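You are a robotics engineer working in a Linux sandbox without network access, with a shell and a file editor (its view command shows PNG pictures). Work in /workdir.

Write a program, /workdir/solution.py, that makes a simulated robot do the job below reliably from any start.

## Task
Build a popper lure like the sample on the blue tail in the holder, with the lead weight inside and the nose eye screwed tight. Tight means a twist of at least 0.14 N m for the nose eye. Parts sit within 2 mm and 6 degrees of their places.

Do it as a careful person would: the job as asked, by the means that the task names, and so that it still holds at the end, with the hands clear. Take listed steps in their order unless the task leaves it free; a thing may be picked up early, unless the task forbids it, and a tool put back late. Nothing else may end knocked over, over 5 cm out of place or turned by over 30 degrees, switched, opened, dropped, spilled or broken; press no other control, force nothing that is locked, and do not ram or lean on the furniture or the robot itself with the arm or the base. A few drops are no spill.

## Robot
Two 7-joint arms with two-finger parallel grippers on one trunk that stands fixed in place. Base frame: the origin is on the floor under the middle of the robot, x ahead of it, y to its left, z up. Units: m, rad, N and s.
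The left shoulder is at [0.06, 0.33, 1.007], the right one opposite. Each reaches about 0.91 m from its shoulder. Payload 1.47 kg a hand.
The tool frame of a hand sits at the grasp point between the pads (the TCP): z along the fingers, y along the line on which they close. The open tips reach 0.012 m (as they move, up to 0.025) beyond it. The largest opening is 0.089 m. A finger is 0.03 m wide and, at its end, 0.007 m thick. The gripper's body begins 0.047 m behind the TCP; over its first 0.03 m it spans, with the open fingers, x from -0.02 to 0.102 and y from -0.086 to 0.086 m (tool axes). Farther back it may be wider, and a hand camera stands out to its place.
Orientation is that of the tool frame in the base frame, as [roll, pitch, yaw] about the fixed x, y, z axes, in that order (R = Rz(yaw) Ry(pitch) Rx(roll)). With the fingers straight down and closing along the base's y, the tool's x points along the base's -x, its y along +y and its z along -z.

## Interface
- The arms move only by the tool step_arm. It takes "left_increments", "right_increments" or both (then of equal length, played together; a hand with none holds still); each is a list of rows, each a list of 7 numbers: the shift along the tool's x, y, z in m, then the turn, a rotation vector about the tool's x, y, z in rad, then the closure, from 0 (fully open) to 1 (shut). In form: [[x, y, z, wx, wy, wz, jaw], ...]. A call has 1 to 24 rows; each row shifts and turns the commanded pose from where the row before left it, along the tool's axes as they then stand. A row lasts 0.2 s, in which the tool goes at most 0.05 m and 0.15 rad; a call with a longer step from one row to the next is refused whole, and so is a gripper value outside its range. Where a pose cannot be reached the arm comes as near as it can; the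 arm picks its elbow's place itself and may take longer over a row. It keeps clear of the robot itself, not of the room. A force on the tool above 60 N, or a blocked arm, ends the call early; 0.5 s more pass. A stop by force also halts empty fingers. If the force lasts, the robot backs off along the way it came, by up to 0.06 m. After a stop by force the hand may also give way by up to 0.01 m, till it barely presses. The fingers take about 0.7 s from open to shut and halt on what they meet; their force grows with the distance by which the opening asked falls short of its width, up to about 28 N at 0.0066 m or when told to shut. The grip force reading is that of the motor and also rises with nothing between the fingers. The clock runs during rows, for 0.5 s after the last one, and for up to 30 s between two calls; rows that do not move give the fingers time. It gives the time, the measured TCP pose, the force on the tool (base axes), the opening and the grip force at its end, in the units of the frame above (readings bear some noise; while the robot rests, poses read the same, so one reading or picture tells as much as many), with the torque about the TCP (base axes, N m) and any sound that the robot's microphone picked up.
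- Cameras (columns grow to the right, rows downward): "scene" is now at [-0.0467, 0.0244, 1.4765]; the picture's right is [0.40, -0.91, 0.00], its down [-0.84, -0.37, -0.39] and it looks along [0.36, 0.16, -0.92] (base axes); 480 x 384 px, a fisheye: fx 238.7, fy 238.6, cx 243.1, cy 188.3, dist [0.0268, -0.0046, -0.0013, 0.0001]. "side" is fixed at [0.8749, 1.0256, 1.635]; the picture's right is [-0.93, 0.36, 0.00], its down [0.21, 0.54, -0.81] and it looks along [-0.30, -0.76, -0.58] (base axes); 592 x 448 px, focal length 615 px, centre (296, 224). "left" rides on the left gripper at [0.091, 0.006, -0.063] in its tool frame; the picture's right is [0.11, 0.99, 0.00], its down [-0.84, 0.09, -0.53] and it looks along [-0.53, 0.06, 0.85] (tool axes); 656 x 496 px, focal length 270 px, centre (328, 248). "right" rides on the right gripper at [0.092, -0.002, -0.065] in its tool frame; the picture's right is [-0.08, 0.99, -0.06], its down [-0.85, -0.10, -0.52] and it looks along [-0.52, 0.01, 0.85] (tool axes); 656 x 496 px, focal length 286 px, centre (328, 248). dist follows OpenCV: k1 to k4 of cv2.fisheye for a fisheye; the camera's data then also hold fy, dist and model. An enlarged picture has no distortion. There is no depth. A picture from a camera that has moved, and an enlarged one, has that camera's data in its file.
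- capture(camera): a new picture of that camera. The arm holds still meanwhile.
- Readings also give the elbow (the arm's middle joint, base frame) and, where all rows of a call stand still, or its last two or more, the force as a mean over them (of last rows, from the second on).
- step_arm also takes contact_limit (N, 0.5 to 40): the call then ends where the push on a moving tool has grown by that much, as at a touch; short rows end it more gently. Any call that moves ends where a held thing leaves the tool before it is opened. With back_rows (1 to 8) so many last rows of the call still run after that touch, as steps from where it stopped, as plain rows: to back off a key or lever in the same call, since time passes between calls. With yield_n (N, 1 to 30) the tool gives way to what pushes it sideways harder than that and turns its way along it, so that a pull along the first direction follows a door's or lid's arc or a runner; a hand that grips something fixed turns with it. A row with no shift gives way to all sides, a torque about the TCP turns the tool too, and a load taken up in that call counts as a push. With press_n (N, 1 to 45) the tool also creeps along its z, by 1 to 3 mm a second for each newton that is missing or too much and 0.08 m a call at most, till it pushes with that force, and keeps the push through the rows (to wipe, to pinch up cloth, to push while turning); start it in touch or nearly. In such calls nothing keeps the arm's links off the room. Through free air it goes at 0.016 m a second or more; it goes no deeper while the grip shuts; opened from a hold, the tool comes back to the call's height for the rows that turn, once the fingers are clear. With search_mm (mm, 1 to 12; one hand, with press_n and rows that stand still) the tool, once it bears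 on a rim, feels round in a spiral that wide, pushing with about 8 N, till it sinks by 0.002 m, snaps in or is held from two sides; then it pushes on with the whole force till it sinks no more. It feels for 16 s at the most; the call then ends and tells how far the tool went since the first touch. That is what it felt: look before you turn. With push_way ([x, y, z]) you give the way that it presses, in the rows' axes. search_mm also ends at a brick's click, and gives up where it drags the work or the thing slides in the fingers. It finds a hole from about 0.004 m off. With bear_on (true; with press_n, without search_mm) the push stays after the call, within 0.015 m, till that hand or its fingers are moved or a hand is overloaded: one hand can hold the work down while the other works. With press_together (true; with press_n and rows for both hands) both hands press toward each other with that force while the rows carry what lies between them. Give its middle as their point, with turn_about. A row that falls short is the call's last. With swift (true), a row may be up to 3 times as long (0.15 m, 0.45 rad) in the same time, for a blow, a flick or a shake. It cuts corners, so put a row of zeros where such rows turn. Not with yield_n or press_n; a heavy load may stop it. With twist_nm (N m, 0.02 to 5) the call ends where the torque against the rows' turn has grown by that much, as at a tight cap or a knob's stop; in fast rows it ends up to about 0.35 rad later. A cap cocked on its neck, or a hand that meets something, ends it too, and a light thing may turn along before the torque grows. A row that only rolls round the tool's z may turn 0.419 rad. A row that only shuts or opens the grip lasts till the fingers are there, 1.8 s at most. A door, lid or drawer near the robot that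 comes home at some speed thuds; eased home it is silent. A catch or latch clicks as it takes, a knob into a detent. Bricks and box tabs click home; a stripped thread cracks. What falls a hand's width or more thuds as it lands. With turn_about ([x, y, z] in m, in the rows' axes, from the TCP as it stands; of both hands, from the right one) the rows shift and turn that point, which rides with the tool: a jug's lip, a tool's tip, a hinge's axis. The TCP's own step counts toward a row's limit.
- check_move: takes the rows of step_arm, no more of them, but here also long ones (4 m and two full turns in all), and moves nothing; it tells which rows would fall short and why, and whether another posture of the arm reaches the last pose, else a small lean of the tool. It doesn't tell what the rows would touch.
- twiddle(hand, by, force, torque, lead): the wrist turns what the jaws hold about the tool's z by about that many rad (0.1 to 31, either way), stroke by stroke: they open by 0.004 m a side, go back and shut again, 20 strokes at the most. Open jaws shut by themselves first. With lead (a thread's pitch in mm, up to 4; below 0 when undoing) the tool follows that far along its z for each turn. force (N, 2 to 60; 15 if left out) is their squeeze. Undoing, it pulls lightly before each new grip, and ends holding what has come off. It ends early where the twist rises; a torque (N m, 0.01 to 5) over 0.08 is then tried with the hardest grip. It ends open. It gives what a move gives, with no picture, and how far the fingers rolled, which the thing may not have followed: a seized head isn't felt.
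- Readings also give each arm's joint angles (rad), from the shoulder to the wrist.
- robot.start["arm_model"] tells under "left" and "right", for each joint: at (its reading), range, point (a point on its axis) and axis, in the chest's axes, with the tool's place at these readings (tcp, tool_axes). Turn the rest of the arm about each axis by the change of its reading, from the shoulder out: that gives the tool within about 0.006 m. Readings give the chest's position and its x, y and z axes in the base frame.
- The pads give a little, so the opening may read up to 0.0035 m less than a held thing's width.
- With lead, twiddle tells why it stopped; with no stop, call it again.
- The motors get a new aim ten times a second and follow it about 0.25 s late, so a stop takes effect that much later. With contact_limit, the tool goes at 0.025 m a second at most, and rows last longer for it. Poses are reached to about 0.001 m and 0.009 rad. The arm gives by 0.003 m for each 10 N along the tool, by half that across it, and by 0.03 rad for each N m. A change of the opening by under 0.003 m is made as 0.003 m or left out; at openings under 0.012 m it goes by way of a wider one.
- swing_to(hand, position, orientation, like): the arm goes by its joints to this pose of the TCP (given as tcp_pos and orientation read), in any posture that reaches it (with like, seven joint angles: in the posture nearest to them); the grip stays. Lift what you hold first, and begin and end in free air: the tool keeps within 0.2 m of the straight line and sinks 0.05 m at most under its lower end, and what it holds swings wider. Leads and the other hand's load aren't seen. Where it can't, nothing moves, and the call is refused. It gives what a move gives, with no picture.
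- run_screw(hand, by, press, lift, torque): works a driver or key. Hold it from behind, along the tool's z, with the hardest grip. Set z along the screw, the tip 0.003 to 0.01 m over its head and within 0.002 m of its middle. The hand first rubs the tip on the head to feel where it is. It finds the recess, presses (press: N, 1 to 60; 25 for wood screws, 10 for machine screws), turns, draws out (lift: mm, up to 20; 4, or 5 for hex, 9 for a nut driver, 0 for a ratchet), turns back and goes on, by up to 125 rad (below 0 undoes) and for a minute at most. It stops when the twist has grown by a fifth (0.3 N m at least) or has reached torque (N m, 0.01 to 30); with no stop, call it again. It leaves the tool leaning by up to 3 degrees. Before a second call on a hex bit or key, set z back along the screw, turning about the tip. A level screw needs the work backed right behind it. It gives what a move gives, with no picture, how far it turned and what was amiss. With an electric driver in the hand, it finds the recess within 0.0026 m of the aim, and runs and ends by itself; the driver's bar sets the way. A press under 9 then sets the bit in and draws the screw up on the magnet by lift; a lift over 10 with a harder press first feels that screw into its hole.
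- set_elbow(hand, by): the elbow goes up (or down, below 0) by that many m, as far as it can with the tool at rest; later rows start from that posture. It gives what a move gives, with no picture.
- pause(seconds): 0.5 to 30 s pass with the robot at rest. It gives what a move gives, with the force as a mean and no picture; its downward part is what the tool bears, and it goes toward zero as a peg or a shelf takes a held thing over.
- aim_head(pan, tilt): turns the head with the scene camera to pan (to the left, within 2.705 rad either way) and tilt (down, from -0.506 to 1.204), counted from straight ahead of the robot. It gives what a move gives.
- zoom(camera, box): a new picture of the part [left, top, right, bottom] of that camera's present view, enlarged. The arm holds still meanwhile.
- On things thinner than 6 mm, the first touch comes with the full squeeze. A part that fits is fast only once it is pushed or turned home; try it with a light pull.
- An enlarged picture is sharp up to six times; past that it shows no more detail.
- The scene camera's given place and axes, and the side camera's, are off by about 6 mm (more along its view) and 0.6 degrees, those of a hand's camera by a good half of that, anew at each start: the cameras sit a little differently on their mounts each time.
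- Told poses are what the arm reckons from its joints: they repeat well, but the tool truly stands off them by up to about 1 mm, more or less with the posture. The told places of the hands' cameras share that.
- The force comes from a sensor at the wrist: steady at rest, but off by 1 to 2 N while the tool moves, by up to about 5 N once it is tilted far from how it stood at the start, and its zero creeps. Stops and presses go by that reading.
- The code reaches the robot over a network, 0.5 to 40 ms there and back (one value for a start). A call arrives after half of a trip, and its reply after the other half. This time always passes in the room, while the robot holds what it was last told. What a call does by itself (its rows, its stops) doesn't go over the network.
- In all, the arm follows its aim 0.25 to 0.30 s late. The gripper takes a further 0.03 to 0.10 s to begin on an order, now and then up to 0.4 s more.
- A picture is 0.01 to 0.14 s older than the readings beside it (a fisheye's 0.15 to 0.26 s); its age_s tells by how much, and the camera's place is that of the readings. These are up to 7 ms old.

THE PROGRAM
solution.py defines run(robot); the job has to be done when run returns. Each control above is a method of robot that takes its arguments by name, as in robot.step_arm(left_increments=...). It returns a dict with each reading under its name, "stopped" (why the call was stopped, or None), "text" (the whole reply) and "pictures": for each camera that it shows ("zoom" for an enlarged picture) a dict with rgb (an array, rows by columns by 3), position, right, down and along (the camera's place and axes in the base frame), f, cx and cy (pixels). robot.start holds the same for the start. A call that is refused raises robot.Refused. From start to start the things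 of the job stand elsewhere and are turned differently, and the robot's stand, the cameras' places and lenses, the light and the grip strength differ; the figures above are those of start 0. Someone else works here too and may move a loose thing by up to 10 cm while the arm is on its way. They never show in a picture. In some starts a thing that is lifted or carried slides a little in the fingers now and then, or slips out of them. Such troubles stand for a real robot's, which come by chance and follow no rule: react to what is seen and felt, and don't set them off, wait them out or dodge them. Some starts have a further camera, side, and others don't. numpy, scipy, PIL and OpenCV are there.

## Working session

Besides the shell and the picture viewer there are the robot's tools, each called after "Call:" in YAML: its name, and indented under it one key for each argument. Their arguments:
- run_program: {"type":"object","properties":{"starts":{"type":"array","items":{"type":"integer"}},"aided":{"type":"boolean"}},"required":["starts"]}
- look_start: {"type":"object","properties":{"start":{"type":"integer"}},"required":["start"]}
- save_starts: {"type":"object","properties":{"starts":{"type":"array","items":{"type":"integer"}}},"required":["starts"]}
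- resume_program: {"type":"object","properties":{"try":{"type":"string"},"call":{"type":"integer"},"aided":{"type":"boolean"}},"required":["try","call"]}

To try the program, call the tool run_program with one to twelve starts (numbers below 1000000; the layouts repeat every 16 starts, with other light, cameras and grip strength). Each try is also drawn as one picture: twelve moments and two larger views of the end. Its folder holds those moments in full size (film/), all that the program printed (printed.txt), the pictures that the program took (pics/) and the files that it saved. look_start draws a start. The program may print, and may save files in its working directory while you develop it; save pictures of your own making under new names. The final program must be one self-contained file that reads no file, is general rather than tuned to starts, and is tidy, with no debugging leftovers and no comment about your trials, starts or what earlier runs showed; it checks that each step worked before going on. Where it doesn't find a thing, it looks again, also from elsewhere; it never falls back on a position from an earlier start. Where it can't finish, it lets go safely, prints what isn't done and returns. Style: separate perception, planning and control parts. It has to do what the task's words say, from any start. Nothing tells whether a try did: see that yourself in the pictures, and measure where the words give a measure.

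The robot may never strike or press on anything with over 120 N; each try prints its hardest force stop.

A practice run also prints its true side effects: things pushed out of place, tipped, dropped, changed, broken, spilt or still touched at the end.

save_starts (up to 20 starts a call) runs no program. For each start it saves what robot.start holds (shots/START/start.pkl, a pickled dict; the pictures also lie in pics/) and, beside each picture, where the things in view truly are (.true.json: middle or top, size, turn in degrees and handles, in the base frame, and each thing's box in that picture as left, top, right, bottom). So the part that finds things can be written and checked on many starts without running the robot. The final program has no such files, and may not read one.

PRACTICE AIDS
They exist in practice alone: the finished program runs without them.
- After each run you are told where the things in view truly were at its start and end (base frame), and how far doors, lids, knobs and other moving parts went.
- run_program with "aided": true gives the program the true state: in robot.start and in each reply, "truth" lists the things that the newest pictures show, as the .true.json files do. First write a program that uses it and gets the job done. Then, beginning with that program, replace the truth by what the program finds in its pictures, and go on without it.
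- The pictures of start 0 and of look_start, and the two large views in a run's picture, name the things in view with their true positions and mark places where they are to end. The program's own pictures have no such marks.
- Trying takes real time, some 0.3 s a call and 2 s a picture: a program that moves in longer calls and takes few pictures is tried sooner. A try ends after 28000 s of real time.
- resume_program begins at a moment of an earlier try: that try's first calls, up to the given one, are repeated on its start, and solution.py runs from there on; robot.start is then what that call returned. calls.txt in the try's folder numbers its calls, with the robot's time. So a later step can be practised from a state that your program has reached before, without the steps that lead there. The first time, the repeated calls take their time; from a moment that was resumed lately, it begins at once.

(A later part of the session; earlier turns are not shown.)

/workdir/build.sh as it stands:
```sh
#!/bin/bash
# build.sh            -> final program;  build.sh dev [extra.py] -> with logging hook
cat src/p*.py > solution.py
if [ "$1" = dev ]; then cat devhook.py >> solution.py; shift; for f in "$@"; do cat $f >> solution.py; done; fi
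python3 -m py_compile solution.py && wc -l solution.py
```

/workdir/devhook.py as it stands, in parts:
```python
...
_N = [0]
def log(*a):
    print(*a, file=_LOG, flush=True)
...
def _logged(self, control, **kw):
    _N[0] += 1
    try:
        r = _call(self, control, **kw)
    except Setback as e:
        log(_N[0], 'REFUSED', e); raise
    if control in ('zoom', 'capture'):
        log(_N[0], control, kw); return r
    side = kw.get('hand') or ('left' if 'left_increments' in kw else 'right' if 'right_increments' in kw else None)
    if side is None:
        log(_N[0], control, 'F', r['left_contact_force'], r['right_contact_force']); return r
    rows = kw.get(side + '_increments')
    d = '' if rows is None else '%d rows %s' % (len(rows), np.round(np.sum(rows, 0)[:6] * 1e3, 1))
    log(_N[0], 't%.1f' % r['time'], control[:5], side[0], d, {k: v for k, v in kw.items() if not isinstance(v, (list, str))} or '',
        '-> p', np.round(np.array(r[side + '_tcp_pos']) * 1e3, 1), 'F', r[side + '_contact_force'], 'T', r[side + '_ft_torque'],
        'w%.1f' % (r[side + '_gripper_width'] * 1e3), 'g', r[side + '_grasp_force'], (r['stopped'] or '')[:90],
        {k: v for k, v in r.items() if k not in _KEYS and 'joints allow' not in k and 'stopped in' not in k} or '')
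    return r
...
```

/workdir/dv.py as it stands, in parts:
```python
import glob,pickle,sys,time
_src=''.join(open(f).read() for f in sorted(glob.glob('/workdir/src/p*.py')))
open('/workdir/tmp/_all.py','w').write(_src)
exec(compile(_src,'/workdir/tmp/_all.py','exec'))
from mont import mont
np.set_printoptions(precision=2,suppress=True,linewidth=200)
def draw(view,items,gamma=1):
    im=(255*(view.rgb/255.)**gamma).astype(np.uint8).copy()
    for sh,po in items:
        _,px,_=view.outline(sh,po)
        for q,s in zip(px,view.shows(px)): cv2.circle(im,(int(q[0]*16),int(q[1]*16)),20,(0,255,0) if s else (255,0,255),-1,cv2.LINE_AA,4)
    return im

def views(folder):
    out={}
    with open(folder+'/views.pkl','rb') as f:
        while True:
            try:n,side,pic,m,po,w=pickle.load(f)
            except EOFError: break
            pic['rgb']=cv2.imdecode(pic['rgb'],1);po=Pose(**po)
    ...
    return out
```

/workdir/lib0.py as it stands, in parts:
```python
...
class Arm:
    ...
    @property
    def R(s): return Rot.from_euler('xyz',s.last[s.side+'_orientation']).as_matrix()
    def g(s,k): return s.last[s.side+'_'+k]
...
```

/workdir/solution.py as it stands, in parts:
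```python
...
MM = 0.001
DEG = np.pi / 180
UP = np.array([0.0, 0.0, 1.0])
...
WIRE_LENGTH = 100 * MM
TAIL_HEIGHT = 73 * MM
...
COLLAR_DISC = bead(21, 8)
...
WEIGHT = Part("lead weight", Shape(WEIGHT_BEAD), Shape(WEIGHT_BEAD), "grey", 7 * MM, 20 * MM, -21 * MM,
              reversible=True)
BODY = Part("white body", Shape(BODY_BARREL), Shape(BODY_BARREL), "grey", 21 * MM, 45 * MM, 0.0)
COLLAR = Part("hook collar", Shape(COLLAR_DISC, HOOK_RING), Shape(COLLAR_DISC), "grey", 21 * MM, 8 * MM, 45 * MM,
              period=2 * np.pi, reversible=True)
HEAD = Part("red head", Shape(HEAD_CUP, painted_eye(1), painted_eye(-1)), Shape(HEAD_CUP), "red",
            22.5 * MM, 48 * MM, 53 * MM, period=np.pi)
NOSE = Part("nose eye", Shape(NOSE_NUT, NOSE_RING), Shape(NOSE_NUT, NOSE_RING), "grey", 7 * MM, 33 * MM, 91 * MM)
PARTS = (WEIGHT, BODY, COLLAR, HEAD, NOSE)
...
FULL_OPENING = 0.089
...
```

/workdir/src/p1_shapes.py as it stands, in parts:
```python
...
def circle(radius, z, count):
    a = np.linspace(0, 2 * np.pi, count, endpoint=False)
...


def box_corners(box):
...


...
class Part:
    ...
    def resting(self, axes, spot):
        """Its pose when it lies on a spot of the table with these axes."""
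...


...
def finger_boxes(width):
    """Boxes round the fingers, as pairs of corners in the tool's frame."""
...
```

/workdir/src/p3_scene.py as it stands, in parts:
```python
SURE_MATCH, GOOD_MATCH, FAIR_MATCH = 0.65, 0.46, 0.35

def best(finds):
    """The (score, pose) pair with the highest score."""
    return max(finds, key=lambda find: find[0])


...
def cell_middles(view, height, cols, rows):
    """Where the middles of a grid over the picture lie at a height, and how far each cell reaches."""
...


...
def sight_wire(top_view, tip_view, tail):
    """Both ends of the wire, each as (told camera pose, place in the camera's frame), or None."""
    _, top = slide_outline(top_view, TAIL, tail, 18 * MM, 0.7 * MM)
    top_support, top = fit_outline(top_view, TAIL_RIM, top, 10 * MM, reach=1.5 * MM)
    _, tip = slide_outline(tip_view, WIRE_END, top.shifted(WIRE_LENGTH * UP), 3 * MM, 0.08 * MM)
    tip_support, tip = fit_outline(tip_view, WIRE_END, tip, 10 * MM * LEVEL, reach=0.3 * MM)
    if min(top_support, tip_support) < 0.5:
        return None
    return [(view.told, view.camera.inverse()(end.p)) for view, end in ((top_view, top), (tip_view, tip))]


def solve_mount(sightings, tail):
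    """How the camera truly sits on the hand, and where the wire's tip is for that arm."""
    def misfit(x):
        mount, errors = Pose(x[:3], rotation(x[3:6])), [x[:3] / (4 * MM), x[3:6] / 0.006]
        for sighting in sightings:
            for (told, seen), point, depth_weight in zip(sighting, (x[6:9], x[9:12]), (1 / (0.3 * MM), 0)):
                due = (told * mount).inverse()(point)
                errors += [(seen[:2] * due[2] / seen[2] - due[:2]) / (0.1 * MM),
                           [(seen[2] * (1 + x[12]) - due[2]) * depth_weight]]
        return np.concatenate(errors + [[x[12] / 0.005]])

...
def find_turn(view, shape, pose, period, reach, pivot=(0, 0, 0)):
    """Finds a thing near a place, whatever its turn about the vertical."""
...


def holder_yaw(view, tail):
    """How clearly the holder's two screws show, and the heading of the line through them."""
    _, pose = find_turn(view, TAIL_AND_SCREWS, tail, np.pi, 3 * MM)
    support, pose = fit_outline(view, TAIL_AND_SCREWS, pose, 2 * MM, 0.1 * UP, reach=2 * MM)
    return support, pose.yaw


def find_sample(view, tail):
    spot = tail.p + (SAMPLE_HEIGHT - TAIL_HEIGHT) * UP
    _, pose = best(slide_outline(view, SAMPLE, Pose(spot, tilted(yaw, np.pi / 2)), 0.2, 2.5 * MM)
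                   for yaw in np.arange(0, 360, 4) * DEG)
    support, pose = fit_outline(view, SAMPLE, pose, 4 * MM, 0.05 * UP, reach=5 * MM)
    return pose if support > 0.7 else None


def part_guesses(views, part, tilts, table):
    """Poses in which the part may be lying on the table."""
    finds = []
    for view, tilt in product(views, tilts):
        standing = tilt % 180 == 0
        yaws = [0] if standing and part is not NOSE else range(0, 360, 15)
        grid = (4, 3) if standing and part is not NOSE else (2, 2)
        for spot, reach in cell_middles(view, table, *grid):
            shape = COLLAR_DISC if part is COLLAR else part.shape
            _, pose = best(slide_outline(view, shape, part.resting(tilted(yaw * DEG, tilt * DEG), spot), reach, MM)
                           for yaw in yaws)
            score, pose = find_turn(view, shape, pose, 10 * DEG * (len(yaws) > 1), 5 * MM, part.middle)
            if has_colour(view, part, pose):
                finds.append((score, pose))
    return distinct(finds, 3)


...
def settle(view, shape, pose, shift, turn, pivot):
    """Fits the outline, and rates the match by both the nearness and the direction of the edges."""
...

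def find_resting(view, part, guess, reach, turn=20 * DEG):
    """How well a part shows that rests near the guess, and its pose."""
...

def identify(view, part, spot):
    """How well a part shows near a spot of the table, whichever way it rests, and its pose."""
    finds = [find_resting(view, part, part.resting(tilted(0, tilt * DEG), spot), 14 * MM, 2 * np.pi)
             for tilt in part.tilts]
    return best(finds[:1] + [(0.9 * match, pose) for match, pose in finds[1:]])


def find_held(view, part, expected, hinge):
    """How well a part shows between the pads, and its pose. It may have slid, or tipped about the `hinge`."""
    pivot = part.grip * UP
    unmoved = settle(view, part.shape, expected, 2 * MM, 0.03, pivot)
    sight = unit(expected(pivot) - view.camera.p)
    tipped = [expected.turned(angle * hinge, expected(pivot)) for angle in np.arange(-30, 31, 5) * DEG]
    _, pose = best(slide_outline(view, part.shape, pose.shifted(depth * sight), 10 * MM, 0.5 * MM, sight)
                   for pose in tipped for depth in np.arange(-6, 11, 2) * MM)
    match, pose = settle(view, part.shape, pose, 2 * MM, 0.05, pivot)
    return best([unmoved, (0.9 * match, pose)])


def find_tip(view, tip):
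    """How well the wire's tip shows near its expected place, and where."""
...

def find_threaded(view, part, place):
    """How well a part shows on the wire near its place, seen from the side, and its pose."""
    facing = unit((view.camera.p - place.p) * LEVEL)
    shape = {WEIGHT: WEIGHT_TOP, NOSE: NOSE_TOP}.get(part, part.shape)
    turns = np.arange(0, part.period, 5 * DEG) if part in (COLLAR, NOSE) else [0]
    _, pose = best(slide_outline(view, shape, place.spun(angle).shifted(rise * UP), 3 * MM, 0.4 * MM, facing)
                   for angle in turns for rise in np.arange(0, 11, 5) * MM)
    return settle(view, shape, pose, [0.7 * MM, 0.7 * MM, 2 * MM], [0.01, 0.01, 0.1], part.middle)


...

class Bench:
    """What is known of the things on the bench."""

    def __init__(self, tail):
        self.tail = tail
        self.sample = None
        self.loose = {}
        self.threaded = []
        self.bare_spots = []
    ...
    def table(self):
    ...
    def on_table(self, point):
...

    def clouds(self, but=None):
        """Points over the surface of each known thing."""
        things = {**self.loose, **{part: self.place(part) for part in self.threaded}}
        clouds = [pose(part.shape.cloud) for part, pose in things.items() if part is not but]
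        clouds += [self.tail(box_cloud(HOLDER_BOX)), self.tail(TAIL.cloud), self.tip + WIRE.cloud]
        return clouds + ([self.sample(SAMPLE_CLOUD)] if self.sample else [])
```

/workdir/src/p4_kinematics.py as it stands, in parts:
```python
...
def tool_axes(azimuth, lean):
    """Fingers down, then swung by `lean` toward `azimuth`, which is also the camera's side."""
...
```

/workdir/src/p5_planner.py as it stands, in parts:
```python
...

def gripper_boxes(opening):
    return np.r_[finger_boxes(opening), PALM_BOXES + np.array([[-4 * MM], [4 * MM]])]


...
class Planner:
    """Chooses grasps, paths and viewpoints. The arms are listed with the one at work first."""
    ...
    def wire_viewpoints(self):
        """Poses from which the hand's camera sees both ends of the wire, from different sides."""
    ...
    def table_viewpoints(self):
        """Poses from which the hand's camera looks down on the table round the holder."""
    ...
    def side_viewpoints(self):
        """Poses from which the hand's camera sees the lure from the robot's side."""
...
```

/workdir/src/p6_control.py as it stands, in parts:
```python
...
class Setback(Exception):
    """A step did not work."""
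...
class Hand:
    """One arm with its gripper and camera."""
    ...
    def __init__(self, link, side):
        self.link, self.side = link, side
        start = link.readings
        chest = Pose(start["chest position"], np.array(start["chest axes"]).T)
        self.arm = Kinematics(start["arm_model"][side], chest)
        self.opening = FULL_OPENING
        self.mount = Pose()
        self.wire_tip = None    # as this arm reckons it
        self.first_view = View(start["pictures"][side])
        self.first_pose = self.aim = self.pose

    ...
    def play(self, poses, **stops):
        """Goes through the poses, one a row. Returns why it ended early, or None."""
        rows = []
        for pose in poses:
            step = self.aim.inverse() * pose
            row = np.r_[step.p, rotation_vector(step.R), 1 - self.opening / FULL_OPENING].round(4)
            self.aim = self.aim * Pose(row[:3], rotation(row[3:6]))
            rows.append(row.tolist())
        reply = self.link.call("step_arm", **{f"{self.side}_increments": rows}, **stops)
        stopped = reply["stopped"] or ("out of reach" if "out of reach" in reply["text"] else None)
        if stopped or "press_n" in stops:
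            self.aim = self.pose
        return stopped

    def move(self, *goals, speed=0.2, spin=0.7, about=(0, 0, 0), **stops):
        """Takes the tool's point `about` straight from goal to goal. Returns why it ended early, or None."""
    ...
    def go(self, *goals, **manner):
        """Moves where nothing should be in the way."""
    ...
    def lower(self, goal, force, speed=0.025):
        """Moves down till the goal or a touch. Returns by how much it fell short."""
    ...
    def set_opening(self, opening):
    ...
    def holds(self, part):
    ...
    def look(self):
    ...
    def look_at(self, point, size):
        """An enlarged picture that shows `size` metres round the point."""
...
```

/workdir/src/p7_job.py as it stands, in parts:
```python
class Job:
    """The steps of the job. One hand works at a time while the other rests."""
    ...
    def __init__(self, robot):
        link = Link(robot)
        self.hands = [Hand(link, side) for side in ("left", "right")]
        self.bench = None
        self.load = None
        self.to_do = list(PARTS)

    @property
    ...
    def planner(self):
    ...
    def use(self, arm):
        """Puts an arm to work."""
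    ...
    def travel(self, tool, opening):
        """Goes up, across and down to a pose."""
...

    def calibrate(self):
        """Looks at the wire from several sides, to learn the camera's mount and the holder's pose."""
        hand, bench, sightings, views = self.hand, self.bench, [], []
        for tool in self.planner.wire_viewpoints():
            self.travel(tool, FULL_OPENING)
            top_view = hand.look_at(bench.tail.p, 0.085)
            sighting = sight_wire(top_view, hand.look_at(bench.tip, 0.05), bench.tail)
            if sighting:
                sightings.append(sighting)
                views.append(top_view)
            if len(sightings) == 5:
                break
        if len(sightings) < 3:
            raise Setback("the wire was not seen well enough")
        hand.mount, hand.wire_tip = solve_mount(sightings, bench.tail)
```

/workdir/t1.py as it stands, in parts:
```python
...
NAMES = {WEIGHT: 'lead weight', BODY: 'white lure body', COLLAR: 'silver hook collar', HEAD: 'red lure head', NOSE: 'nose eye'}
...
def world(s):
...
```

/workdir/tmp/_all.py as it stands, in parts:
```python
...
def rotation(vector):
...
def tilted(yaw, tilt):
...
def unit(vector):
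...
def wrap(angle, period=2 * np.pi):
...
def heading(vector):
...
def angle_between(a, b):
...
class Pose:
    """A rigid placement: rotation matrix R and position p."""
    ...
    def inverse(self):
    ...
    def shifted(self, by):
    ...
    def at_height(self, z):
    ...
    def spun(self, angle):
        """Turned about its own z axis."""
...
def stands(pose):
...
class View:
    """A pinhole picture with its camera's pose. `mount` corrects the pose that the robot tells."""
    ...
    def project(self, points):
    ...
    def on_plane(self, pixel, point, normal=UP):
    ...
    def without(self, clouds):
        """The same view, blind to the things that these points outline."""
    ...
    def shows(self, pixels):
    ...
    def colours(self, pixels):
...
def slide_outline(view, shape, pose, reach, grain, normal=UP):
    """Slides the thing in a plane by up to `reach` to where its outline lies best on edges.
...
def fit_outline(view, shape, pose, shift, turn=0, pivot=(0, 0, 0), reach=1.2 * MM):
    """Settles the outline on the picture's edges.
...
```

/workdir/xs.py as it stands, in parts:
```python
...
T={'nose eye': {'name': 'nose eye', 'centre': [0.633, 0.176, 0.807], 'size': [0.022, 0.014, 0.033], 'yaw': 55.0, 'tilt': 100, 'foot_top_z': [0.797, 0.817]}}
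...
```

```bash
cd /workdir && python3 - <<'E'
s=open('src/p3_scene.py').read()
s=s.replace('''"""Both ends of the wire, each as (told camera pose, place in the camera's frame), or None."""''','''"""Both ends of the wire, each as a view and the place where it shows them, or None."""''')
s=s.replace('''    if min(top_support, tip_support) < 0.5:
        return None
    return [(view.told, view.camera.inverse()(end.p)) for view, end in ((top_view, top), (tip_view, tip))]
''','''    return [(top_view, top.p), (tip_view, tip.p)] if min(top_support, tip_support) > 0.5 else None
''')
s=s.replace('''            for (told, seen), point, depth_weight in zip(sighting, (x[6:9], x[9:12]), (1 / (0.3 * MM), 0)):
                due = (told * mount).inverse()(point)
''','''            for (view, end), point, depth_weight in zip(sighting, (x[6:9], x[9:12]), (1 / (0.3 * MM), 0)):
                seen, due = view.camera.inverse()(end), (view.told * mount).inverse()(point)
''')
i=s.index('def holder_yaw');j=s.index('def find_sample')
s=s[:i]+'''def holder_yaw(sightings):
    """The heading of the line through the holder's two screws."""
    yaws = []
    for (view, top), _ in sightings:
        _, pose = find_turn(view, TAIL_AND_SCREWS, Pose(top), np.pi, 3 * MM)
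        yaws.append(fit_outline(view, TAIL_AND_SCREWS, pose, 2 * MM, 0.1 * UP, reach=2 * MM)[1].yaw)
    return min(yaws, key=lambda yaw: np.abs(wrap(np.array(yaws) - yaw, np.pi)).sum())


'''+s[j:]
s=s.replace('def part_guesses(views, part, tilts, table):\n    """Poses in which the part may be lying on the table."""\n    finds = []\n    for view, tilt in product(views, tilts):\n        standing = tilt % 180 == 0\n        yaws = [0] if standing and part is not NOSE else range(0, 360, 15)\n        grid = (4, 3) if standing and part is not NOSE else (2, 2)\n        for spot, reach in cell_middles(view, table, *grid):\n            shape = COLLAR_DISC if part is COLLAR else part.shape\n',
'def part_guesses(views, part, tilt, table):\n    """Poses in which the part may be resting on the table with this tilt."""\n    shape = COLLAR_DISC if part is COLLAR else part.shape\n    yaws, grid = ([0], (4, 3)) if tilt % 180 == 0 and part is not NOSE else (range(0, 360, 15), (2, 2))\n    finds = []\n    for view in views:\n        for spot, reach in cell_middles(view, table, *grid):\n')
open('src/p3_scene.py','w').write(s)

s=open('src/p5_planner.py').read()
s=s.replace('''def gripper_boxes''','''def rest_pose(arm):
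    return Pose(arm.shoulder + [0.34, -0.01 * arm.outward, 0.12], tool_axes(0, 30 * DEG))


def first_viewpoints(arm):
    """Poses from which the hand's camera looks down on what stands before the robot."""
    return [Pose(arm.shoulder + [ahead, -inward * arm.outward, 0.1], tool_axes(0, 35 * DEG))
            for ahead, inward in ((0.46, 0.25), (0.46, 0.40), (0.46, 0.08), (0.36, 0.33))]


def gripper_boxes''')
open('src/p5_planner.py','w').write(s)

s=open('src/p7_job.py').read()
i=s.index('    def calibrate(self)')
s=s[:i]+'''    def sight_wire(self, tool):
        self.travel(tool, FULL_OPENING)
        tail = self.bench.tail
        return sight_wire(self.hand.look_at(tail.p, 0.085), self.hand.look_at(self.bench.tip, 0.05), tail)

    def calibrate(self):
        """Looks at the wire from several sides, to learn the camera's mount and the holder's pose."""
        sightings = list(islice(filter(None, map(self.sight_wire, self.planner.wire_viewpoints())), 5))
        if len(sightings) < 3:
            raise Setback("the wire was not seen well enough")
        tail = self.bench.tail
        self.hand.mount, self.hand.wire_tip = solve_mount(sightings, tail)
        self.bench.tail = tail.spun(wrap(holder_yaw(sightings) - tail.yaw, np.pi))

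    def survey(self):
        """Looks over the table, from place after place, till all loose parts are found."""
        bench, tools = self.bench, list(self.planner.table_viewpoints())
        for _ in tools:
            self.travel(tools[self.surveys % len(tools)], FULL_OPENING)
            self.surveys += 1
            view = self.hand.look()
            bench.note_sample(find_sample(view, bench.tail))
            tiles = [self.hand.look_at(bench.on_table(view.camera.p) + [ahead, aside, 0], 0.25)
                     for ahead, aside in product((-0.02, 0.17), (-0.135, 0.135))]
            for part in bench.missing():
                self.search(part, [tile.without(bench.clouds()) for tile in tiles])
            if not bench.missing():
                return

    def search(self, part, tiles):
        """Has a close look at each likely place of a part."""
        match, pose = 0, None
        for guess in (guess for tilt in part.tilts for guess in part_guesses(tiles, part, tilt, self.bench.table)):
            view = self.hand.look_at(guess(part.middle), 0.1).without(self.bench.clouds())
            match, pose = best([(match, pose), identify(view, part, guess(part.middle), self.bench.table)])
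            if match > SURE_MATCH:
                break
        if match > GOOD_MATCH:
            self.bench.note_loose(part, pose)

    def inspect(self, part):
        """The pose of a part that should be on the wire."""
        place = self.bench.place(part)
        for tool in islice(self.planner.side_viewpoints(), 3):
            self.travel(tool, FULL_OPENING)
            view = self.hand.look_at(place(part.middle) + 5 * MM * UP, 0.04 + part.width)
            match, pose = find_threaded(view, part, place)
            if match > FAIR_MATCH:
                return pose
        self.bench.threaded.remove(part)
        raise Setback("it is not on the wire")

    def check_load(self):
        """Sees how the part sits in the fingers, and where the wire's tip is beside it."""
        hand, load = self.hand, self.load
        if not hand.holds(load.part):
            raise Setback("it slipped out of the fingers")
        expected = hand.pose * load.grip.inverse()
        view = hand.look_at(expected(load.part.middle), 0.035 + load.part.width)
        match, pose = find_held(view, load.part, expected, hand.pose.R[:, 1])
        if match > FAIR_MATCH:
            load.grip = pose.inverse() * hand.pose
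        support, tip = find_tip(hand.look_at(self.bench.tip, 0.03), self.bench.tip)
        return tip if support > 0.6 else self.bench.tip

    # Handling

    def fetch(self, part):
        """Brings a part onto the wire, by way of a better spot on the table if need be."""
        if part not in self.bench.loose:
            self.survey()
        if part not in self.bench.loose:
            raise Setback("it was not found")
        for _ in range(3):
            transfer = self.planner.transfer(part)
            if transfer is None:
                break
            self.use(transfer.arm)
            self.pick(transfer)
            if transfer.to_wire:
                return self.thread()
            self.put_down(transfer.goal)
        raise Setback("no grip on it leads to the wire")

    def pick(self, transfer):
        hand, part = self.hand, transfer.part
        expected = self.bench.resting(part, transfer.source)
        self.travel((expected * transfer.grip).shifted(self.HOVER * UP), part.opening)
        view = hand.look_at(expected(part.middle), 0.04 + part.width)
        match, transfer.source = find_resting(view, part, expected, 8 * MM)
        if match < FAIR_MATCH:
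            raise Setback("it is no longer where it was")
        grasp = transfer.source * transfer.grip
        hand.go(grasp.shifted(self.HOVER * UP))
        if hand.lower(grasp, force=4) > 2.5 * MM:
            raise Setback("the fingers met something on their way down")
        hand.set_opening(0)
        if not hand.holds(part):
            raise Setback("the fingers did not get hold of it")
        transfer.grip = transfer.source.inverse() * hand.pose
        self.load = transfer
        del self.bench.loose[part]

    def put_down(self, pose):
        part = self.load.part
        pose = self.bench.resting(part, pose)
        tool = pose * self.load.grip
        self.travel(tool.shifted(25 * MM * UP), 0)
        self.hand.lower(tool, force=4)
        self.release()
        self.bench.note_loose(part, pose)

    def release(self):
        self.hand.set_opening(self.load.part.opening)
        self.load = None

    def thread(self):
        """Lowers the held part over the wire. Where it meets the tip, it looks again and tries beside that."""
        hand, load, part = self.hand, self.load, self.load.part
        away = -unit(np.cross(UP, (load.goal * load.grip).R[:, 1]))
        beside = Pose(self.bench.tip + (part.width / 2 + 10 * MM) * away + 18 * MM * UP, load.goal.R)
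        depth = min(WIRE_LENGTH - part.let_go, 16 * MM)
        self.travel(beside * load.grip, 0)
        for nudge in self.NUDGES:
            entry = Pose(self.check_load() + nudge, load.goal.R) * load.grip
            hand.go(beside * load.grip, entry.shifted(12 * MM * UP), speed=0.08)
            if hand.lower(entry.shifted(-depth * UP), force=3, speed=0.012) < 2.2 * MM or not hand.holds(part):
                break
            hand.go(entry.shifted(18 * MM * UP), beside * load.grip, speed=0.08)
        else:
            raise Setback("it would not go over the wire")
        if hand.holds(part) and part is not NOSE:
            hand.lower(entry.shifted((part.let_go - WIRE_LENGTH) * UP), force=8)
        self.release()
        self.bench.threaded.append(part)

    def reach_to_turn(self, part, pose, angle):
        """Goes over a part on the wire. Returns the tool's pose from which it can turn it by an angle."""
        def point():
            return np.append(self.bench.tip[:2], pose.p[2] + part.grip)

        stroke = self.planner.stroke(part, point(), angle)
        if stroke is None:
            raise Setback("neither arm can turn it")
        arm, tool = stroke
        seen = self.bench.tip
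        self.use(arm)
        tool = tool.shifted(self.bench.tip - seen)
        self.travel(tool.shifted(self.HOVER * UP), part.opening)
        return tool

    def align(self, part):
        """Sees that a part sits in its place, and turns it to face as on the sample."""
        for _ in range(4):
            pose, place = self.inspect(part), self.bench.place(part)
            angle = wrap(place.yaw + self.DRAG - pose.yaw, part.period) if part.period else 0
            excess = pose.p[2] - place.p[2]
            if abs(angle) < 2 * DEG and excess < 3 * MM:
                return
            angle = np.clip(angle, -self.STROKE, self.STROKE)
            tool, axis = self.reach_to_turn(part, pose, angle), self.bench.tip
            self.hand.lower(tool, force=4)
            self.hand.set_opening(0)
            turned = tool.turned(angle * UP, axis)
            self.hand.go(tool.shifted(2 * MM * UP), turned.shifted(2 * MM * UP), about=tool.inverse()(axis), spin=0.5)
            self.hand.lower(turned.shifted(-excess * UP), force=4)
            self.hand.set_opening(part.opening)
        raise Setback("it does not stay in its place")

    def screw_on(self):
        """Screws the nose eye down by quarter turns till it is tight."""
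        pose = self.inspect(NOSE)
        excess = pose.p[2] - self.bench.place(NOSE).p[2]
        start = self.reach_to_turn(NOSE, pose, -self.STROKE)
        hand, axis = self.hand, self.bench.tip
        about = start.inverse()(axis)
        yaw, seating = pose.yaw, False
        for count in range(self.MOST_STROKES):
            sunk = start.shifted(-min(count * THREAD_PITCH / 4, excess) * UP)
            first = wrap(start.yaw - yaw - 37 * DEG, self.STROKE) + 37 * DEG
            arc = [sunk.turned(-angle * UP, axis) for angle in np.linspace(first, self.STROKE, 16)]
            if count:
                hand.go(arc[0], about=about, spin=1.6, swift=True)
            else:
                hand.go(arc[0].shifted(30 * MM * UP), about=about)
                hand.lower(arc[0], force=4)
            twist, checked = self.stroke(arc, about, gently=seating)
            if twist > self.TIGHT:
                break
            yaw, seating = hand.pose.yaw, checked or twist > self.TIGHT / 3
        else:
            raise Setback("it does not come tight")
        if self.inspect(NOSE).p[2] - self.bench.place(NOSE).p[2] > 2.5 * MM:
            raise Setback("it is tight but not down on the head")

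    def stroke(self, arc, about, gently):
        """Grips the ring, turns it along the arc and lets go. Returns the last twist, and whether it was checked."""
        hand, axis = self.hand, self.bench.tip
        idle, checked = hand.twist(axis), False
        hand.set_opening(0)
        if hand.width < RING_THICKNESS / 3:
            raise Setback("the fingers missed its ring")
        if gently:
            for tool in arc[1:]:
                hand.go(tool, about=about)
                if hand.twist(axis) - idle > 1.2 * self.TIGHT:
                    break
        else:
            checked = bool(hand.move(arc[-1], about=about, spin=0.5, twist_nm=0.15))
        loaded = hand.twist(axis)
        hand.set_opening(NOSE.opening)
        return loaded - hand.twist(axis), checked


def run(robot):
    job = Job(robot)
    for step in (job.build, job.withdraw):
        try:
            step()
        except Setback as setback:
            print(f"Stopped: {setback}.")
    if job.to_do:
        print("Not mounted:", ", ".join(part.name for part in job.to_do))
    else:
        print("The lure is built and its nose eye is tight.")
'''
s=s.replace("        self.load = None\n        self.to_do","        self.load = None\n        self.surveys = 0\n        self.to_do")
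open('src/p7_job.py','w').write(s)

s=open('src/p3_scene.py').read()
i=s.index('def identify(');j=s.index('def find_held')
s=s[:i]+'''def identify(view, part, middle, table):
    """How well a part shows whose middle seems to be at a point, whichever way it rests, and its pose."""
    finds = []
    for tilt in part.tilts:
        guess = part.resting(tilted(0, tilt * DEG), table * UP)
        guess = guess.shifted(view.on_plane(view.project(middle), guess(part.middle)) * LEVEL)
        match, pose = find_resting(view, part, guess, 14 * MM, 2 * np.pi)
        finds.append((0.9 * match if finds else match, pose))
    return best(finds)


'''+s[j:]
i=s.index('def find_threaded');j=s.index('class Bench')
s=s[:i]+'''def turn_to_painted_eye(view, pose):
    """The head's pose with the turn that its painted eye shows. With none in front, they face sideways."""
    band = circle(22 * MM, PAINTED_EYE_HEIGHT, 180)
    outward, facing = unit(band * LEVEL), unit((view.camera.p - pose.p) * LEVEL)
    red, green, blue = view.colours(view.project(pose.p + band)[None])[0].T
    yellow = (green - blue > 0.3 * red + 5) & (outward @ facing > 0.4)
    if yellow.sum() < 4:
        return Pose(pose.p).spun(heading(facing))
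    pose = Pose(pose.p).spun(heading(outward[yellow].mean(0)) - np.pi / 2)
    _, pose = best(slide_outline(view, PAINTED_HEAD, pose.spun(angle), 0, 0.3 * MM)
                   for angle in np.arange(-16, 17, 2) * DEG)
    return fit_outline(view, PAINTED_HEAD, pose, MM, 0.05 * UP)[1]


def find_threaded(view, part, place):
    """How well a part shows on the wire, in its place or a little higher, and its pose."""
    facing = unit((view.camera.p - place.p) * LEVEL)
    shape = {WEIGHT: WEIGHT_TOP, NOSE: NOSE_TOP}.get(part, part.shape)
    turns = np.arange(0, part.period, 5 * DEG) if part in (COLLAR, NOSE) else [0]
    _, pose = best(slide_outline(view, shape, place.spun(angle).shifted(rise * UP), 3 * MM, 0.4 * MM, facing)
                   for angle in turns for rise in np.arange(0, 11, 5) * MM)
    match, pose = settle(view, shape, pose, [0.7 * MM, 0.7 * MM, 2 * MM], [0.01, 0.01, 0.1], part.middle)
    return match * (pose.p[2] > place.p[2] - 3 * MM), turn_to_painted_eye(view, pose) if part is HEAD else pose


'''+s[j:]
s=s.replace('''    def clouds(self, but=None):''','''    def resting(self, part, pose):
        return part.resting(pose.R, self.on_table(pose(part.middle)))

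    def missing(self):
        """The parts whose places are not known, the easiest to see first."""
        return [part for part in (HEAD, BODY, COLLAR, WEIGHT, NOSE) if part not in [*self.loose, *self.threaded]]

    def note_loose(self, part, pose):
        self.loose[part] = pose
        self.bare_spots.append(pose(part.middle))

    def note_sample(self, sample):
        """The first sight of the sample also settles which end of the holder the hook ring is to face."""
        if sample and not self.sample and not self.threaded and sample.axis @ self.tail.R[:, 0] < 0:
            self.tail = self.tail.spun(np.pi)
        self.sample = sample or self.sample

    def clouds(self, but=None):''')
open('src/p3_scene.py','w').write(s)
E
cat >> devhook.py <<'E'

def _fmt(x):
    if isinstance(x, Pose): return 'P(%s yaw%.1f tilt%.1f)' % (np.round(x.p * 1e3, 1), x.yaw / DEG, angle_between(x.axis, UP) / DEG)
    if isinstance(x, Part): return x.name
    if isinstance(x, View): return 'v%s' % getattr(x, 'n', '')
    if isinstance(x, Kinematics): return 'LR'[int(x.outward < 0)]
    if isinstance(x, Transfer): return 'T(%s %s -> %s wire=%s)' % (_fmt(x.arm), _fmt(x.source * x.grip), _fmt(x.goal * x.grip), x.to_wire)
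    if isinstance(x, (list, tuple)): return '[' + ', '.join(map(_fmt, x[:4])) + ']'
    if isinstance(x, np.ndarray): return str(np.round(x * 1e3, 1))
    if isinstance(x, (float, np.floating)): return '%.3f' % x
    return '' if isinstance(x, (Job, Planner, Hand)) else str(x)
def _traced(f, name, args=True):
    def g(*a, **k):
        t = time.process_time(); r = f(*a, **k)
        log('#', _N[0], name, *(map(_fmt, a) if args else ()), '=>', _fmt(r), '%.1fs' % (time.process_time() - t))
        if a and isinstance(a[0], View):
            with open('fits.pkl', 'ab') as h: pickle.dump((name, [_plain(x) for x in a]), h)
        return r
    return g
def _plain(x):
    return ('view', x.n) if isinstance(x, View) else ('pose', x.__dict__) if isinstance(x, Pose) else ('part', PARTS.index(x)) if isinstance(x, Part) else ('', x)
for _n in 'confirm_tail sight_wire find_sample identify find_resting find_held find_tip find_threaded'.split():
    globals()[_n] = _traced(globals()[_n], _n)
for _n in 'solve_mount holder_yaw'.split():
    globals()[_n] = _traced(globals()[_n], _n, False)
Planner.transfer = _traced(Planner.transfer, 'transfer'); Job.stroke = _traced(Job.stroke, 'STROKE', False); Hand.lower = _traced(Hand.lower, 'lower', False)
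_print = print
def print(*a, **k):
    _print(*a, **k)
    if 'file' not in k: log('# PRINT', _N[0], *a)
_run = run
def run(robot):
    t = time.time()
    try: _run(robot)
    except Exception:
        log(traceback.format_exc()); print('EXCEPTION', traceback.format_exc()[-600:])
    log('# real time %.0f s' % (time.time() - t))
E
./build.sh dev; OMP_NUM_THREADS=1 timeout 400 python3 t1.py | cut -c1-220 | grep -c NONE
```

```text
1497 solution.py
0
```

```bash
cd /workdir && cat > t3.py <<'E'
from t1 import *
cal=pickle.load(open('tmp/cal.pkl','rb'))
for s in (0,1,5,7,11,14):
    out,T=pickle.load(open(f'runs/006_start{s}/out.pkl','rb'))
    fing=lambda e:[Pose(e[3],e[4])(box_corners(b)) for b in finger_boxes(e[5])]
    raw=lambda e:View(e[2]).without(fing(e));mk=lambda e:View(e[2],Pose(**cal[s,e[1]][0])).without(fing(e))
    row=str(s)
    for side in('left','right'):
        tail=Pose(cal[s,side][1]+[.004,-.004,.005])
        S=[sight_wire(raw(a),raw(b),tail) for a,b in zip(out,out[1:]) if a[0]=='top' and a[1]==side]
        n=len(S);S=[x for x in S if x];m,tip=solve_mount(S,tail)
        row+=' %d/%d %s yaw %.1f'%(len(S),n,(tip-cal[s,side][1])*1e3,wrap(holder_yaw(S)-T['blue lure tail']['yaw']*DEG,np.pi)/DEG)
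    print(row);row='  '
    for p in PARTS:
        for e in out:
            if e[0]==NAMES[p]:
                t=time.time();m,q=identify(mk(e),p,np.array(T[e[0]]['centre']),cal[s,e[1]][1][2]-TAIL_HEIGHT)
                row+='| %s %.2f d%.0f t%.0f y%.0f %.0fs'%(p.name[-4:],m,np.linalg.norm(q(p.middle)-T[e[0]]['centre'])/MM,angle_between(q.axis,UP)/DEG,wrap(q.yaw-T[e[0]]['yaw']*DEG)/DEG*(p in(NOSE,COLLAR)),time.time()-t)
    print(row,flush=True)
E
cat > mock.py <<'E'
from t1 import *
import t1,dv
G=dv.__dict__
class Fake:
    class Refused(Exception):pass
    def __init__(s,n):
        s.start=pickle.load(open(f'shots/{n}/start.pkl','rb'));s.r=dict(s.start);s.b,_=world(n);s.P=dict(s.b.loose);s.held=None;s.t=0;s.n=0;s.turn=0
        s.pose={h:Pose(s.r[h+'_tcp_pos'],Rotation.from_euler('xyz',s.r[h+'_orientation']).as_matrix()) for h in('left','right')}
    def reply(s,**k):
        s.n+=1
        for h,p in s.pose.items(): s.r[h+'_tcp_pos']=p.p;s.r[h+'_orientation']=Rotation.from_matrix(p.R).as_euler('xyz');s.r[h+'_ft_torque']=[0,0,max(0,s.turn/DEG-2200)*.004*bool(s.held)]
        return {**s.r,'stopped':None,'text':'',**k}
    def set(s,h,p):
        s.pose[h]=p
        if s.held:
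            q=p*s.held[1]
            if s.held[0] is NOSE and stands(q) and q.p[2]<s.b.tip[2]: s.turn-=wrap(q.yaw-s.P[NOSE].yaw);q=q.at_height(s.b.tip[2]-.0045-min(s.turn/6.28*.0007,.004))
            s.P[s.held[0]]=q
    def swing_to(s,hand,position,orientation,like): s.t+=3;s.set(hand,Pose(position,Rotation.from_euler('xyz',orientation).as_matrix()));return s.reply()
    def pause(s,seconds):s.t+=seconds;return s.reply()
    def step_arm(s,**k):
        h='left' if 'left_increments' in k else 'right';rows=k[h+'_increments'];assert 0<len(rows)<=24;s.t+=.5;f=3 if k.get('swift') else 1
        for r in rows:
            assert np.linalg.norm(r[:3])<=.05*f and np.linalg.norm(r[3:6])<=.15*f,r
            s.t+=.2;s.set(h,s.pose[h]*Pose(r[:3],rotation(r[3:6])));w=.089*(1-r[6])
            if r[6]==1 and not s.held:
                p=min(s.P,key=lambda p:np.linalg.norm(s.P[p](p.grip*UP)-s.pose[h]([0,0,.016])));s.held=p,s.pose[h].inverse()*s.P[p];s.t+=1
            if r[6]<1 and s.held:
                p=s.held[0];s.held=None;s.t+=1
                if np.linalg.norm((s.P[p].p-s.b.tip)[:2])<.005 and p is not NOSE:s.P[p]=s.P[p].at_height(s.b.place(p).p[2])
            s.r[h+'_gripper_width']=s.held[0].width if s.held else w
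            if 'twist_nm' in k and s.turn/DEG>2240:return s.reply(stopped='twist')
        return s.reply()
    def capture(s,camera):return s.reply(pictures=s.start['pictures'])
    def zoom(s,camera,box):return s.reply(pictures={'zoom':s.start['pictures'][camera]})
for n in map(int,sys.argv[1:]):
    F=Fake(n)
    G.update(tail_guesses=lambda v:[F.b.tail],confirm_tail=lambda v,g:Pose(g.p),sight_wire=lambda *a:1,solve_mount=lambda *a:(Pose(),F.b.tip),holder_yaw=lambda s:F.b.tail.yaw,find_sample=lambda *a:F.b.sample,
      part_guesses=lambda v,p,*a:[F.P[p]],find_tip=lambda v,t:(1,t),**{k:(lambda v,p,*a:(1,F.P[p])) for k in('identify','find_resting','find_held','find_threaded')})
    t=time.time();run(F);print(n,F.n,'calls',F.t,'s; cpu',time.time()-t,F.turn/DEG,[round(wrap(F.P[p].yaw-F.b.tail.yaw)/DEG,1) for p in(COLLAR,HEAD)])
E
export OMP_NUM_THREADS=1; (timeout 500 python3 t3.py > tmp/t3.txt 2>&1 &) ; timeout 300 python3 mock.py 0 2 14; sleep 45; cat tmp/t3.txt
```

```text
The lure is built and its nose eye is tight.
0 332 calls 545.9999999999927 s; cpu 3.922837972640991 2257.93193417148 [np.float64(1.5), np.float64(1.5)]
The lure is built and its nose eye is tight.
2 341 calls 545.6999999999925 s; cpu 3.8340365886688232 2259.533098628974 [np.float64(0.0), np.float64(1.5)]
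The lure is built and its nose eye is tight.
14 333 calls 551.0999999999933 s; cpu 4.530879020690918 2257.5502831292547 [np.float64(1.5), np.float64(-178.5)]
0 5/5 [ -0.12   0.05 100.14] yaw 0.2 5/5 [-0.05 -0.02 99.95] yaw 0.1
  | ight 0.73 d1 t0 y0 0s| ight 0.74 d0 t0 y0 0s| body 0.95 d1 t0 y-0 0s| body 0.94 d1 t0 y-0 0s| llar 0.59 d5 t0 y-1 0s| llar 0.61 d4 t0 y-1 0s| head 0.87 d1 t0 y0 0s| head 0.85 d0 t0 y0 0s|  eye 0.67 d0 t100 y0 1s|  eye 0.68 d0 t100 y1 1s
1 5/5 [ -0.11  -0.22 100.44] yaw 0.5 5/5 [ -0.22  -0.   100.31] yaw 0.6
  | ight 0.70 d0 t0 y0 0s| ight 0.74 d0 t0 y0 0s| body 0.94 d1 t0 y0 0s| body 0.93 d1 t0 y0 0s| llar 0.55 d5 t0 y2 0s| llar 0.51 d5 t0 y-3 0s| head 0.81 d1 t0 y0 0s| head 0.80 d1 t0 y0 0s|  eye 0.68 d1 t100 y0 1s|  eye 0.67 d1 t100 y1 1s
5 5/5 [  0.22   0.51 101.79] yaw -0.8 5/5 [-0.1   0.07 99.98] yaw -0.6
  | ight 0.68 d2 t0 y0 0s| ight 0.70 d1 t0 y0 0s| body 0.96 d2 t0 y0 0s| body 0.95 d2 t0 y0 0s| llar 0.60 d5 t0 y-1 0s| llar 0.61 d4 t0 y-2 0s| head 0.87 d1 t0 y0 0s| head 0.82 d1 t0 y0 0s|  eye 0.68 d0 t100 y3 1s|  eye 0.68 d1 t100 y0 1s
7 5/5 [-0.17  0.06 99.92] yaw -0.4 5/5 [ -0.1    0.18 100.55] yaw 0.2
  | ight 0.63 d0 t0 y0 0s| ight 0.67 d0 t0 y0 0s| body 0.97 d2 t0 y0 0s| body 0.96 d2 t0 y0 0s| llar 0.58 d4 t0 y1 0s| llar 0.52 d4 t0 y1 0s| head 0.85 d0 t0 y-0 0s| head 0.83 d0 t0 y-0 0s|  eye 0.61 d1 t100 y1 1s|  eye 0.60 d1 t100 y-1 1s
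11 5/5 [  0.13   0.26 100.03] yaw -0.9 4/5 [ 0.2   0.15 99.69] yaw -0.4
  | ight 0.73 d1 t0 y-0 0s| ight 0.74 d1 t0 y-0 0s| body 0.96 d1 t0 y0 0s| body 0.92 d1 t0 y0 0s| llar 0.61 d5 t0 y-1 0s| llar 0.62 d5 t0 y-2 0s| head 0.81 d1 t0 y-0 0s| head 0.82 d1 t0 y-0 0s|  eye 0.60 d1 t100 y7 1s|  eye 0.66 d1 t100 y1 1s
14 5/5 [ 0.02  0.02 99.92] yaw -0.4 5/5 [ 0.    0.05 99.84] yaw 0.3
  | ight 0.73 d0 t0 y0 0s| ight 0.79 d0 t0 y0 0s| body 0.96 d0 t0 y-0 0s| body 0.94 d0 t0 y-0 0s| llar 0.59 d5 t0 y-1 0s| llar 0.63 d5 t0 y-1 0s| head 0.88 d0 t0 y-0 0s| head 0.80 d0 t0 y-0 0s|  eye 0.65 d1 t100 y-1 1s|  eye 0.65 d1 t100 y1 1s
```

```bash
cd /workdir && sed -i 's/= 0.65, 0.46, 0.35/= 0.6, 0.46, 0.35/' src/p3_scene.py && ./build.sh dev
```

```text
1497 solution.py
```

Call:
run_program:
  starts: [112,113]

```text
start 112: the program ran to its end; ended at 796 s after 613 calls; force stops 0; side effects: none; picture: runs/015_start112/film.png
truly, at the start (base frame, m): lead weight middle [0.562, 0.246, 0.812], turned -33.0 degrees; white lure body middle [0.62, 0.04, 0.825], turned 171.0 degrees; silver hook collar middle [0.639, 0.351, 0.806], turned 175.0 degrees; red lure head middle [0.732, 0.314, 0.826], turned -65.0 degrees; nose eye middle [0.632, 0.176, 0.807], turned 55.0 degrees; blue lure tail middle [0.684, 0.125, 0.89], turned -89.0 degrees; lure sample middle [0.769, 0.133, 0.827], turned -99.0 degrees
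truly, at the end (base frame, m): lead weight middle [0.684, 0.125, 0.874], turned -22.0 degrees; white lure body middle [0.684, 0.125, 0.898], turned -132.0 degrees; silver hook collar middle [0.685, 0.12, 0.924], turned -88.0 degrees; red lure head middle [0.684, 0.125, 0.952], turned -79.0 degrees; nose eye middle [0.632, 0.176, 0.807], turned 55.0 degrees; blue lure tail middle [0.684, 0.125, 0.89], turned -87.0 degrees
truly, parts that move: tackle drawer slides from 0 (shut) to 320 (open) mm: 45.3 at the start, 45.3 to 45.3 on the way, 45.3 at the end
Setback with the hook collar: it does not stay in its place.
Setback with the hook collar: it does not stay in its place.
Setback with the hook collar: it does not stay in its place.
Setback with the hook collar: it does not stay in its place.
Setback with the hook collar: it does not stay in its place.
Setback with the red head: it is not on the wire.
Setback with the red head: it was not found.
Setback with the red head: it was not found.
Setback with the red head: it was not found.
Setback with the red head: it was not found.
Setback with the red head: it was not found.
Stopped: the red head could not be mounted.
Not mounted: red head, nose eye

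start 113: the program ran to its end; ended at 628 s after 585 calls; force stops 0; side effects: none; picture: runs/015_start113/film.png
truly, at the start (base frame, m): lead weight middle [0.703, 0.148, 0.803], turned -109.0 degrees; white lure body middle [0.637, 0.184, 0.816], turned -162.0 degrees; silver hook collar middle [0.621, 0.088, 0.797], turned -102.0 degrees; red lure head middle [0.59, -0.01, 0.817], turned -119.0 degrees; nose eye middle [0.571, -0.084, 0.798], turned 79.0 degrees
truly, at the end (base frame, m): lead weight middle [0.697, 0.041, 0.865], turned -30.0 degrees; white lure body middle [0.697, 0.041, 0.889], turned -173.0 degrees; silver hook collar middle [0.696, 0.037, 0.915], turned -90.0 degrees; red lure head middle [0.697, 0.042, 0.943], turned -87.0 degrees; nose eye middle [0.571, -0.084, 0.798], turned 79.0 degrees
truly, parts that move: tackle drawer slides from 0 (shut) to 320 (open) mm: 0 at the start, 0 to 0 on the way, 0 at the end
Setback with the lead weight: the fingers did not get hold of it.
Setback with the nose eye: the wire was not seen well enough.
Setback with the nose eye: the wire was not seen well enough.
Setback with the nose eye: the wire was not seen well enough.
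Setback with the nose eye: the wire was not seen well enough.
Setback with the nose eye: the wire was not seen well enough.
Setback with the nose eye: the wire was not seen well enough.
Stopped: the nose eye could not be mounted.
Not mounted: nose eye
```

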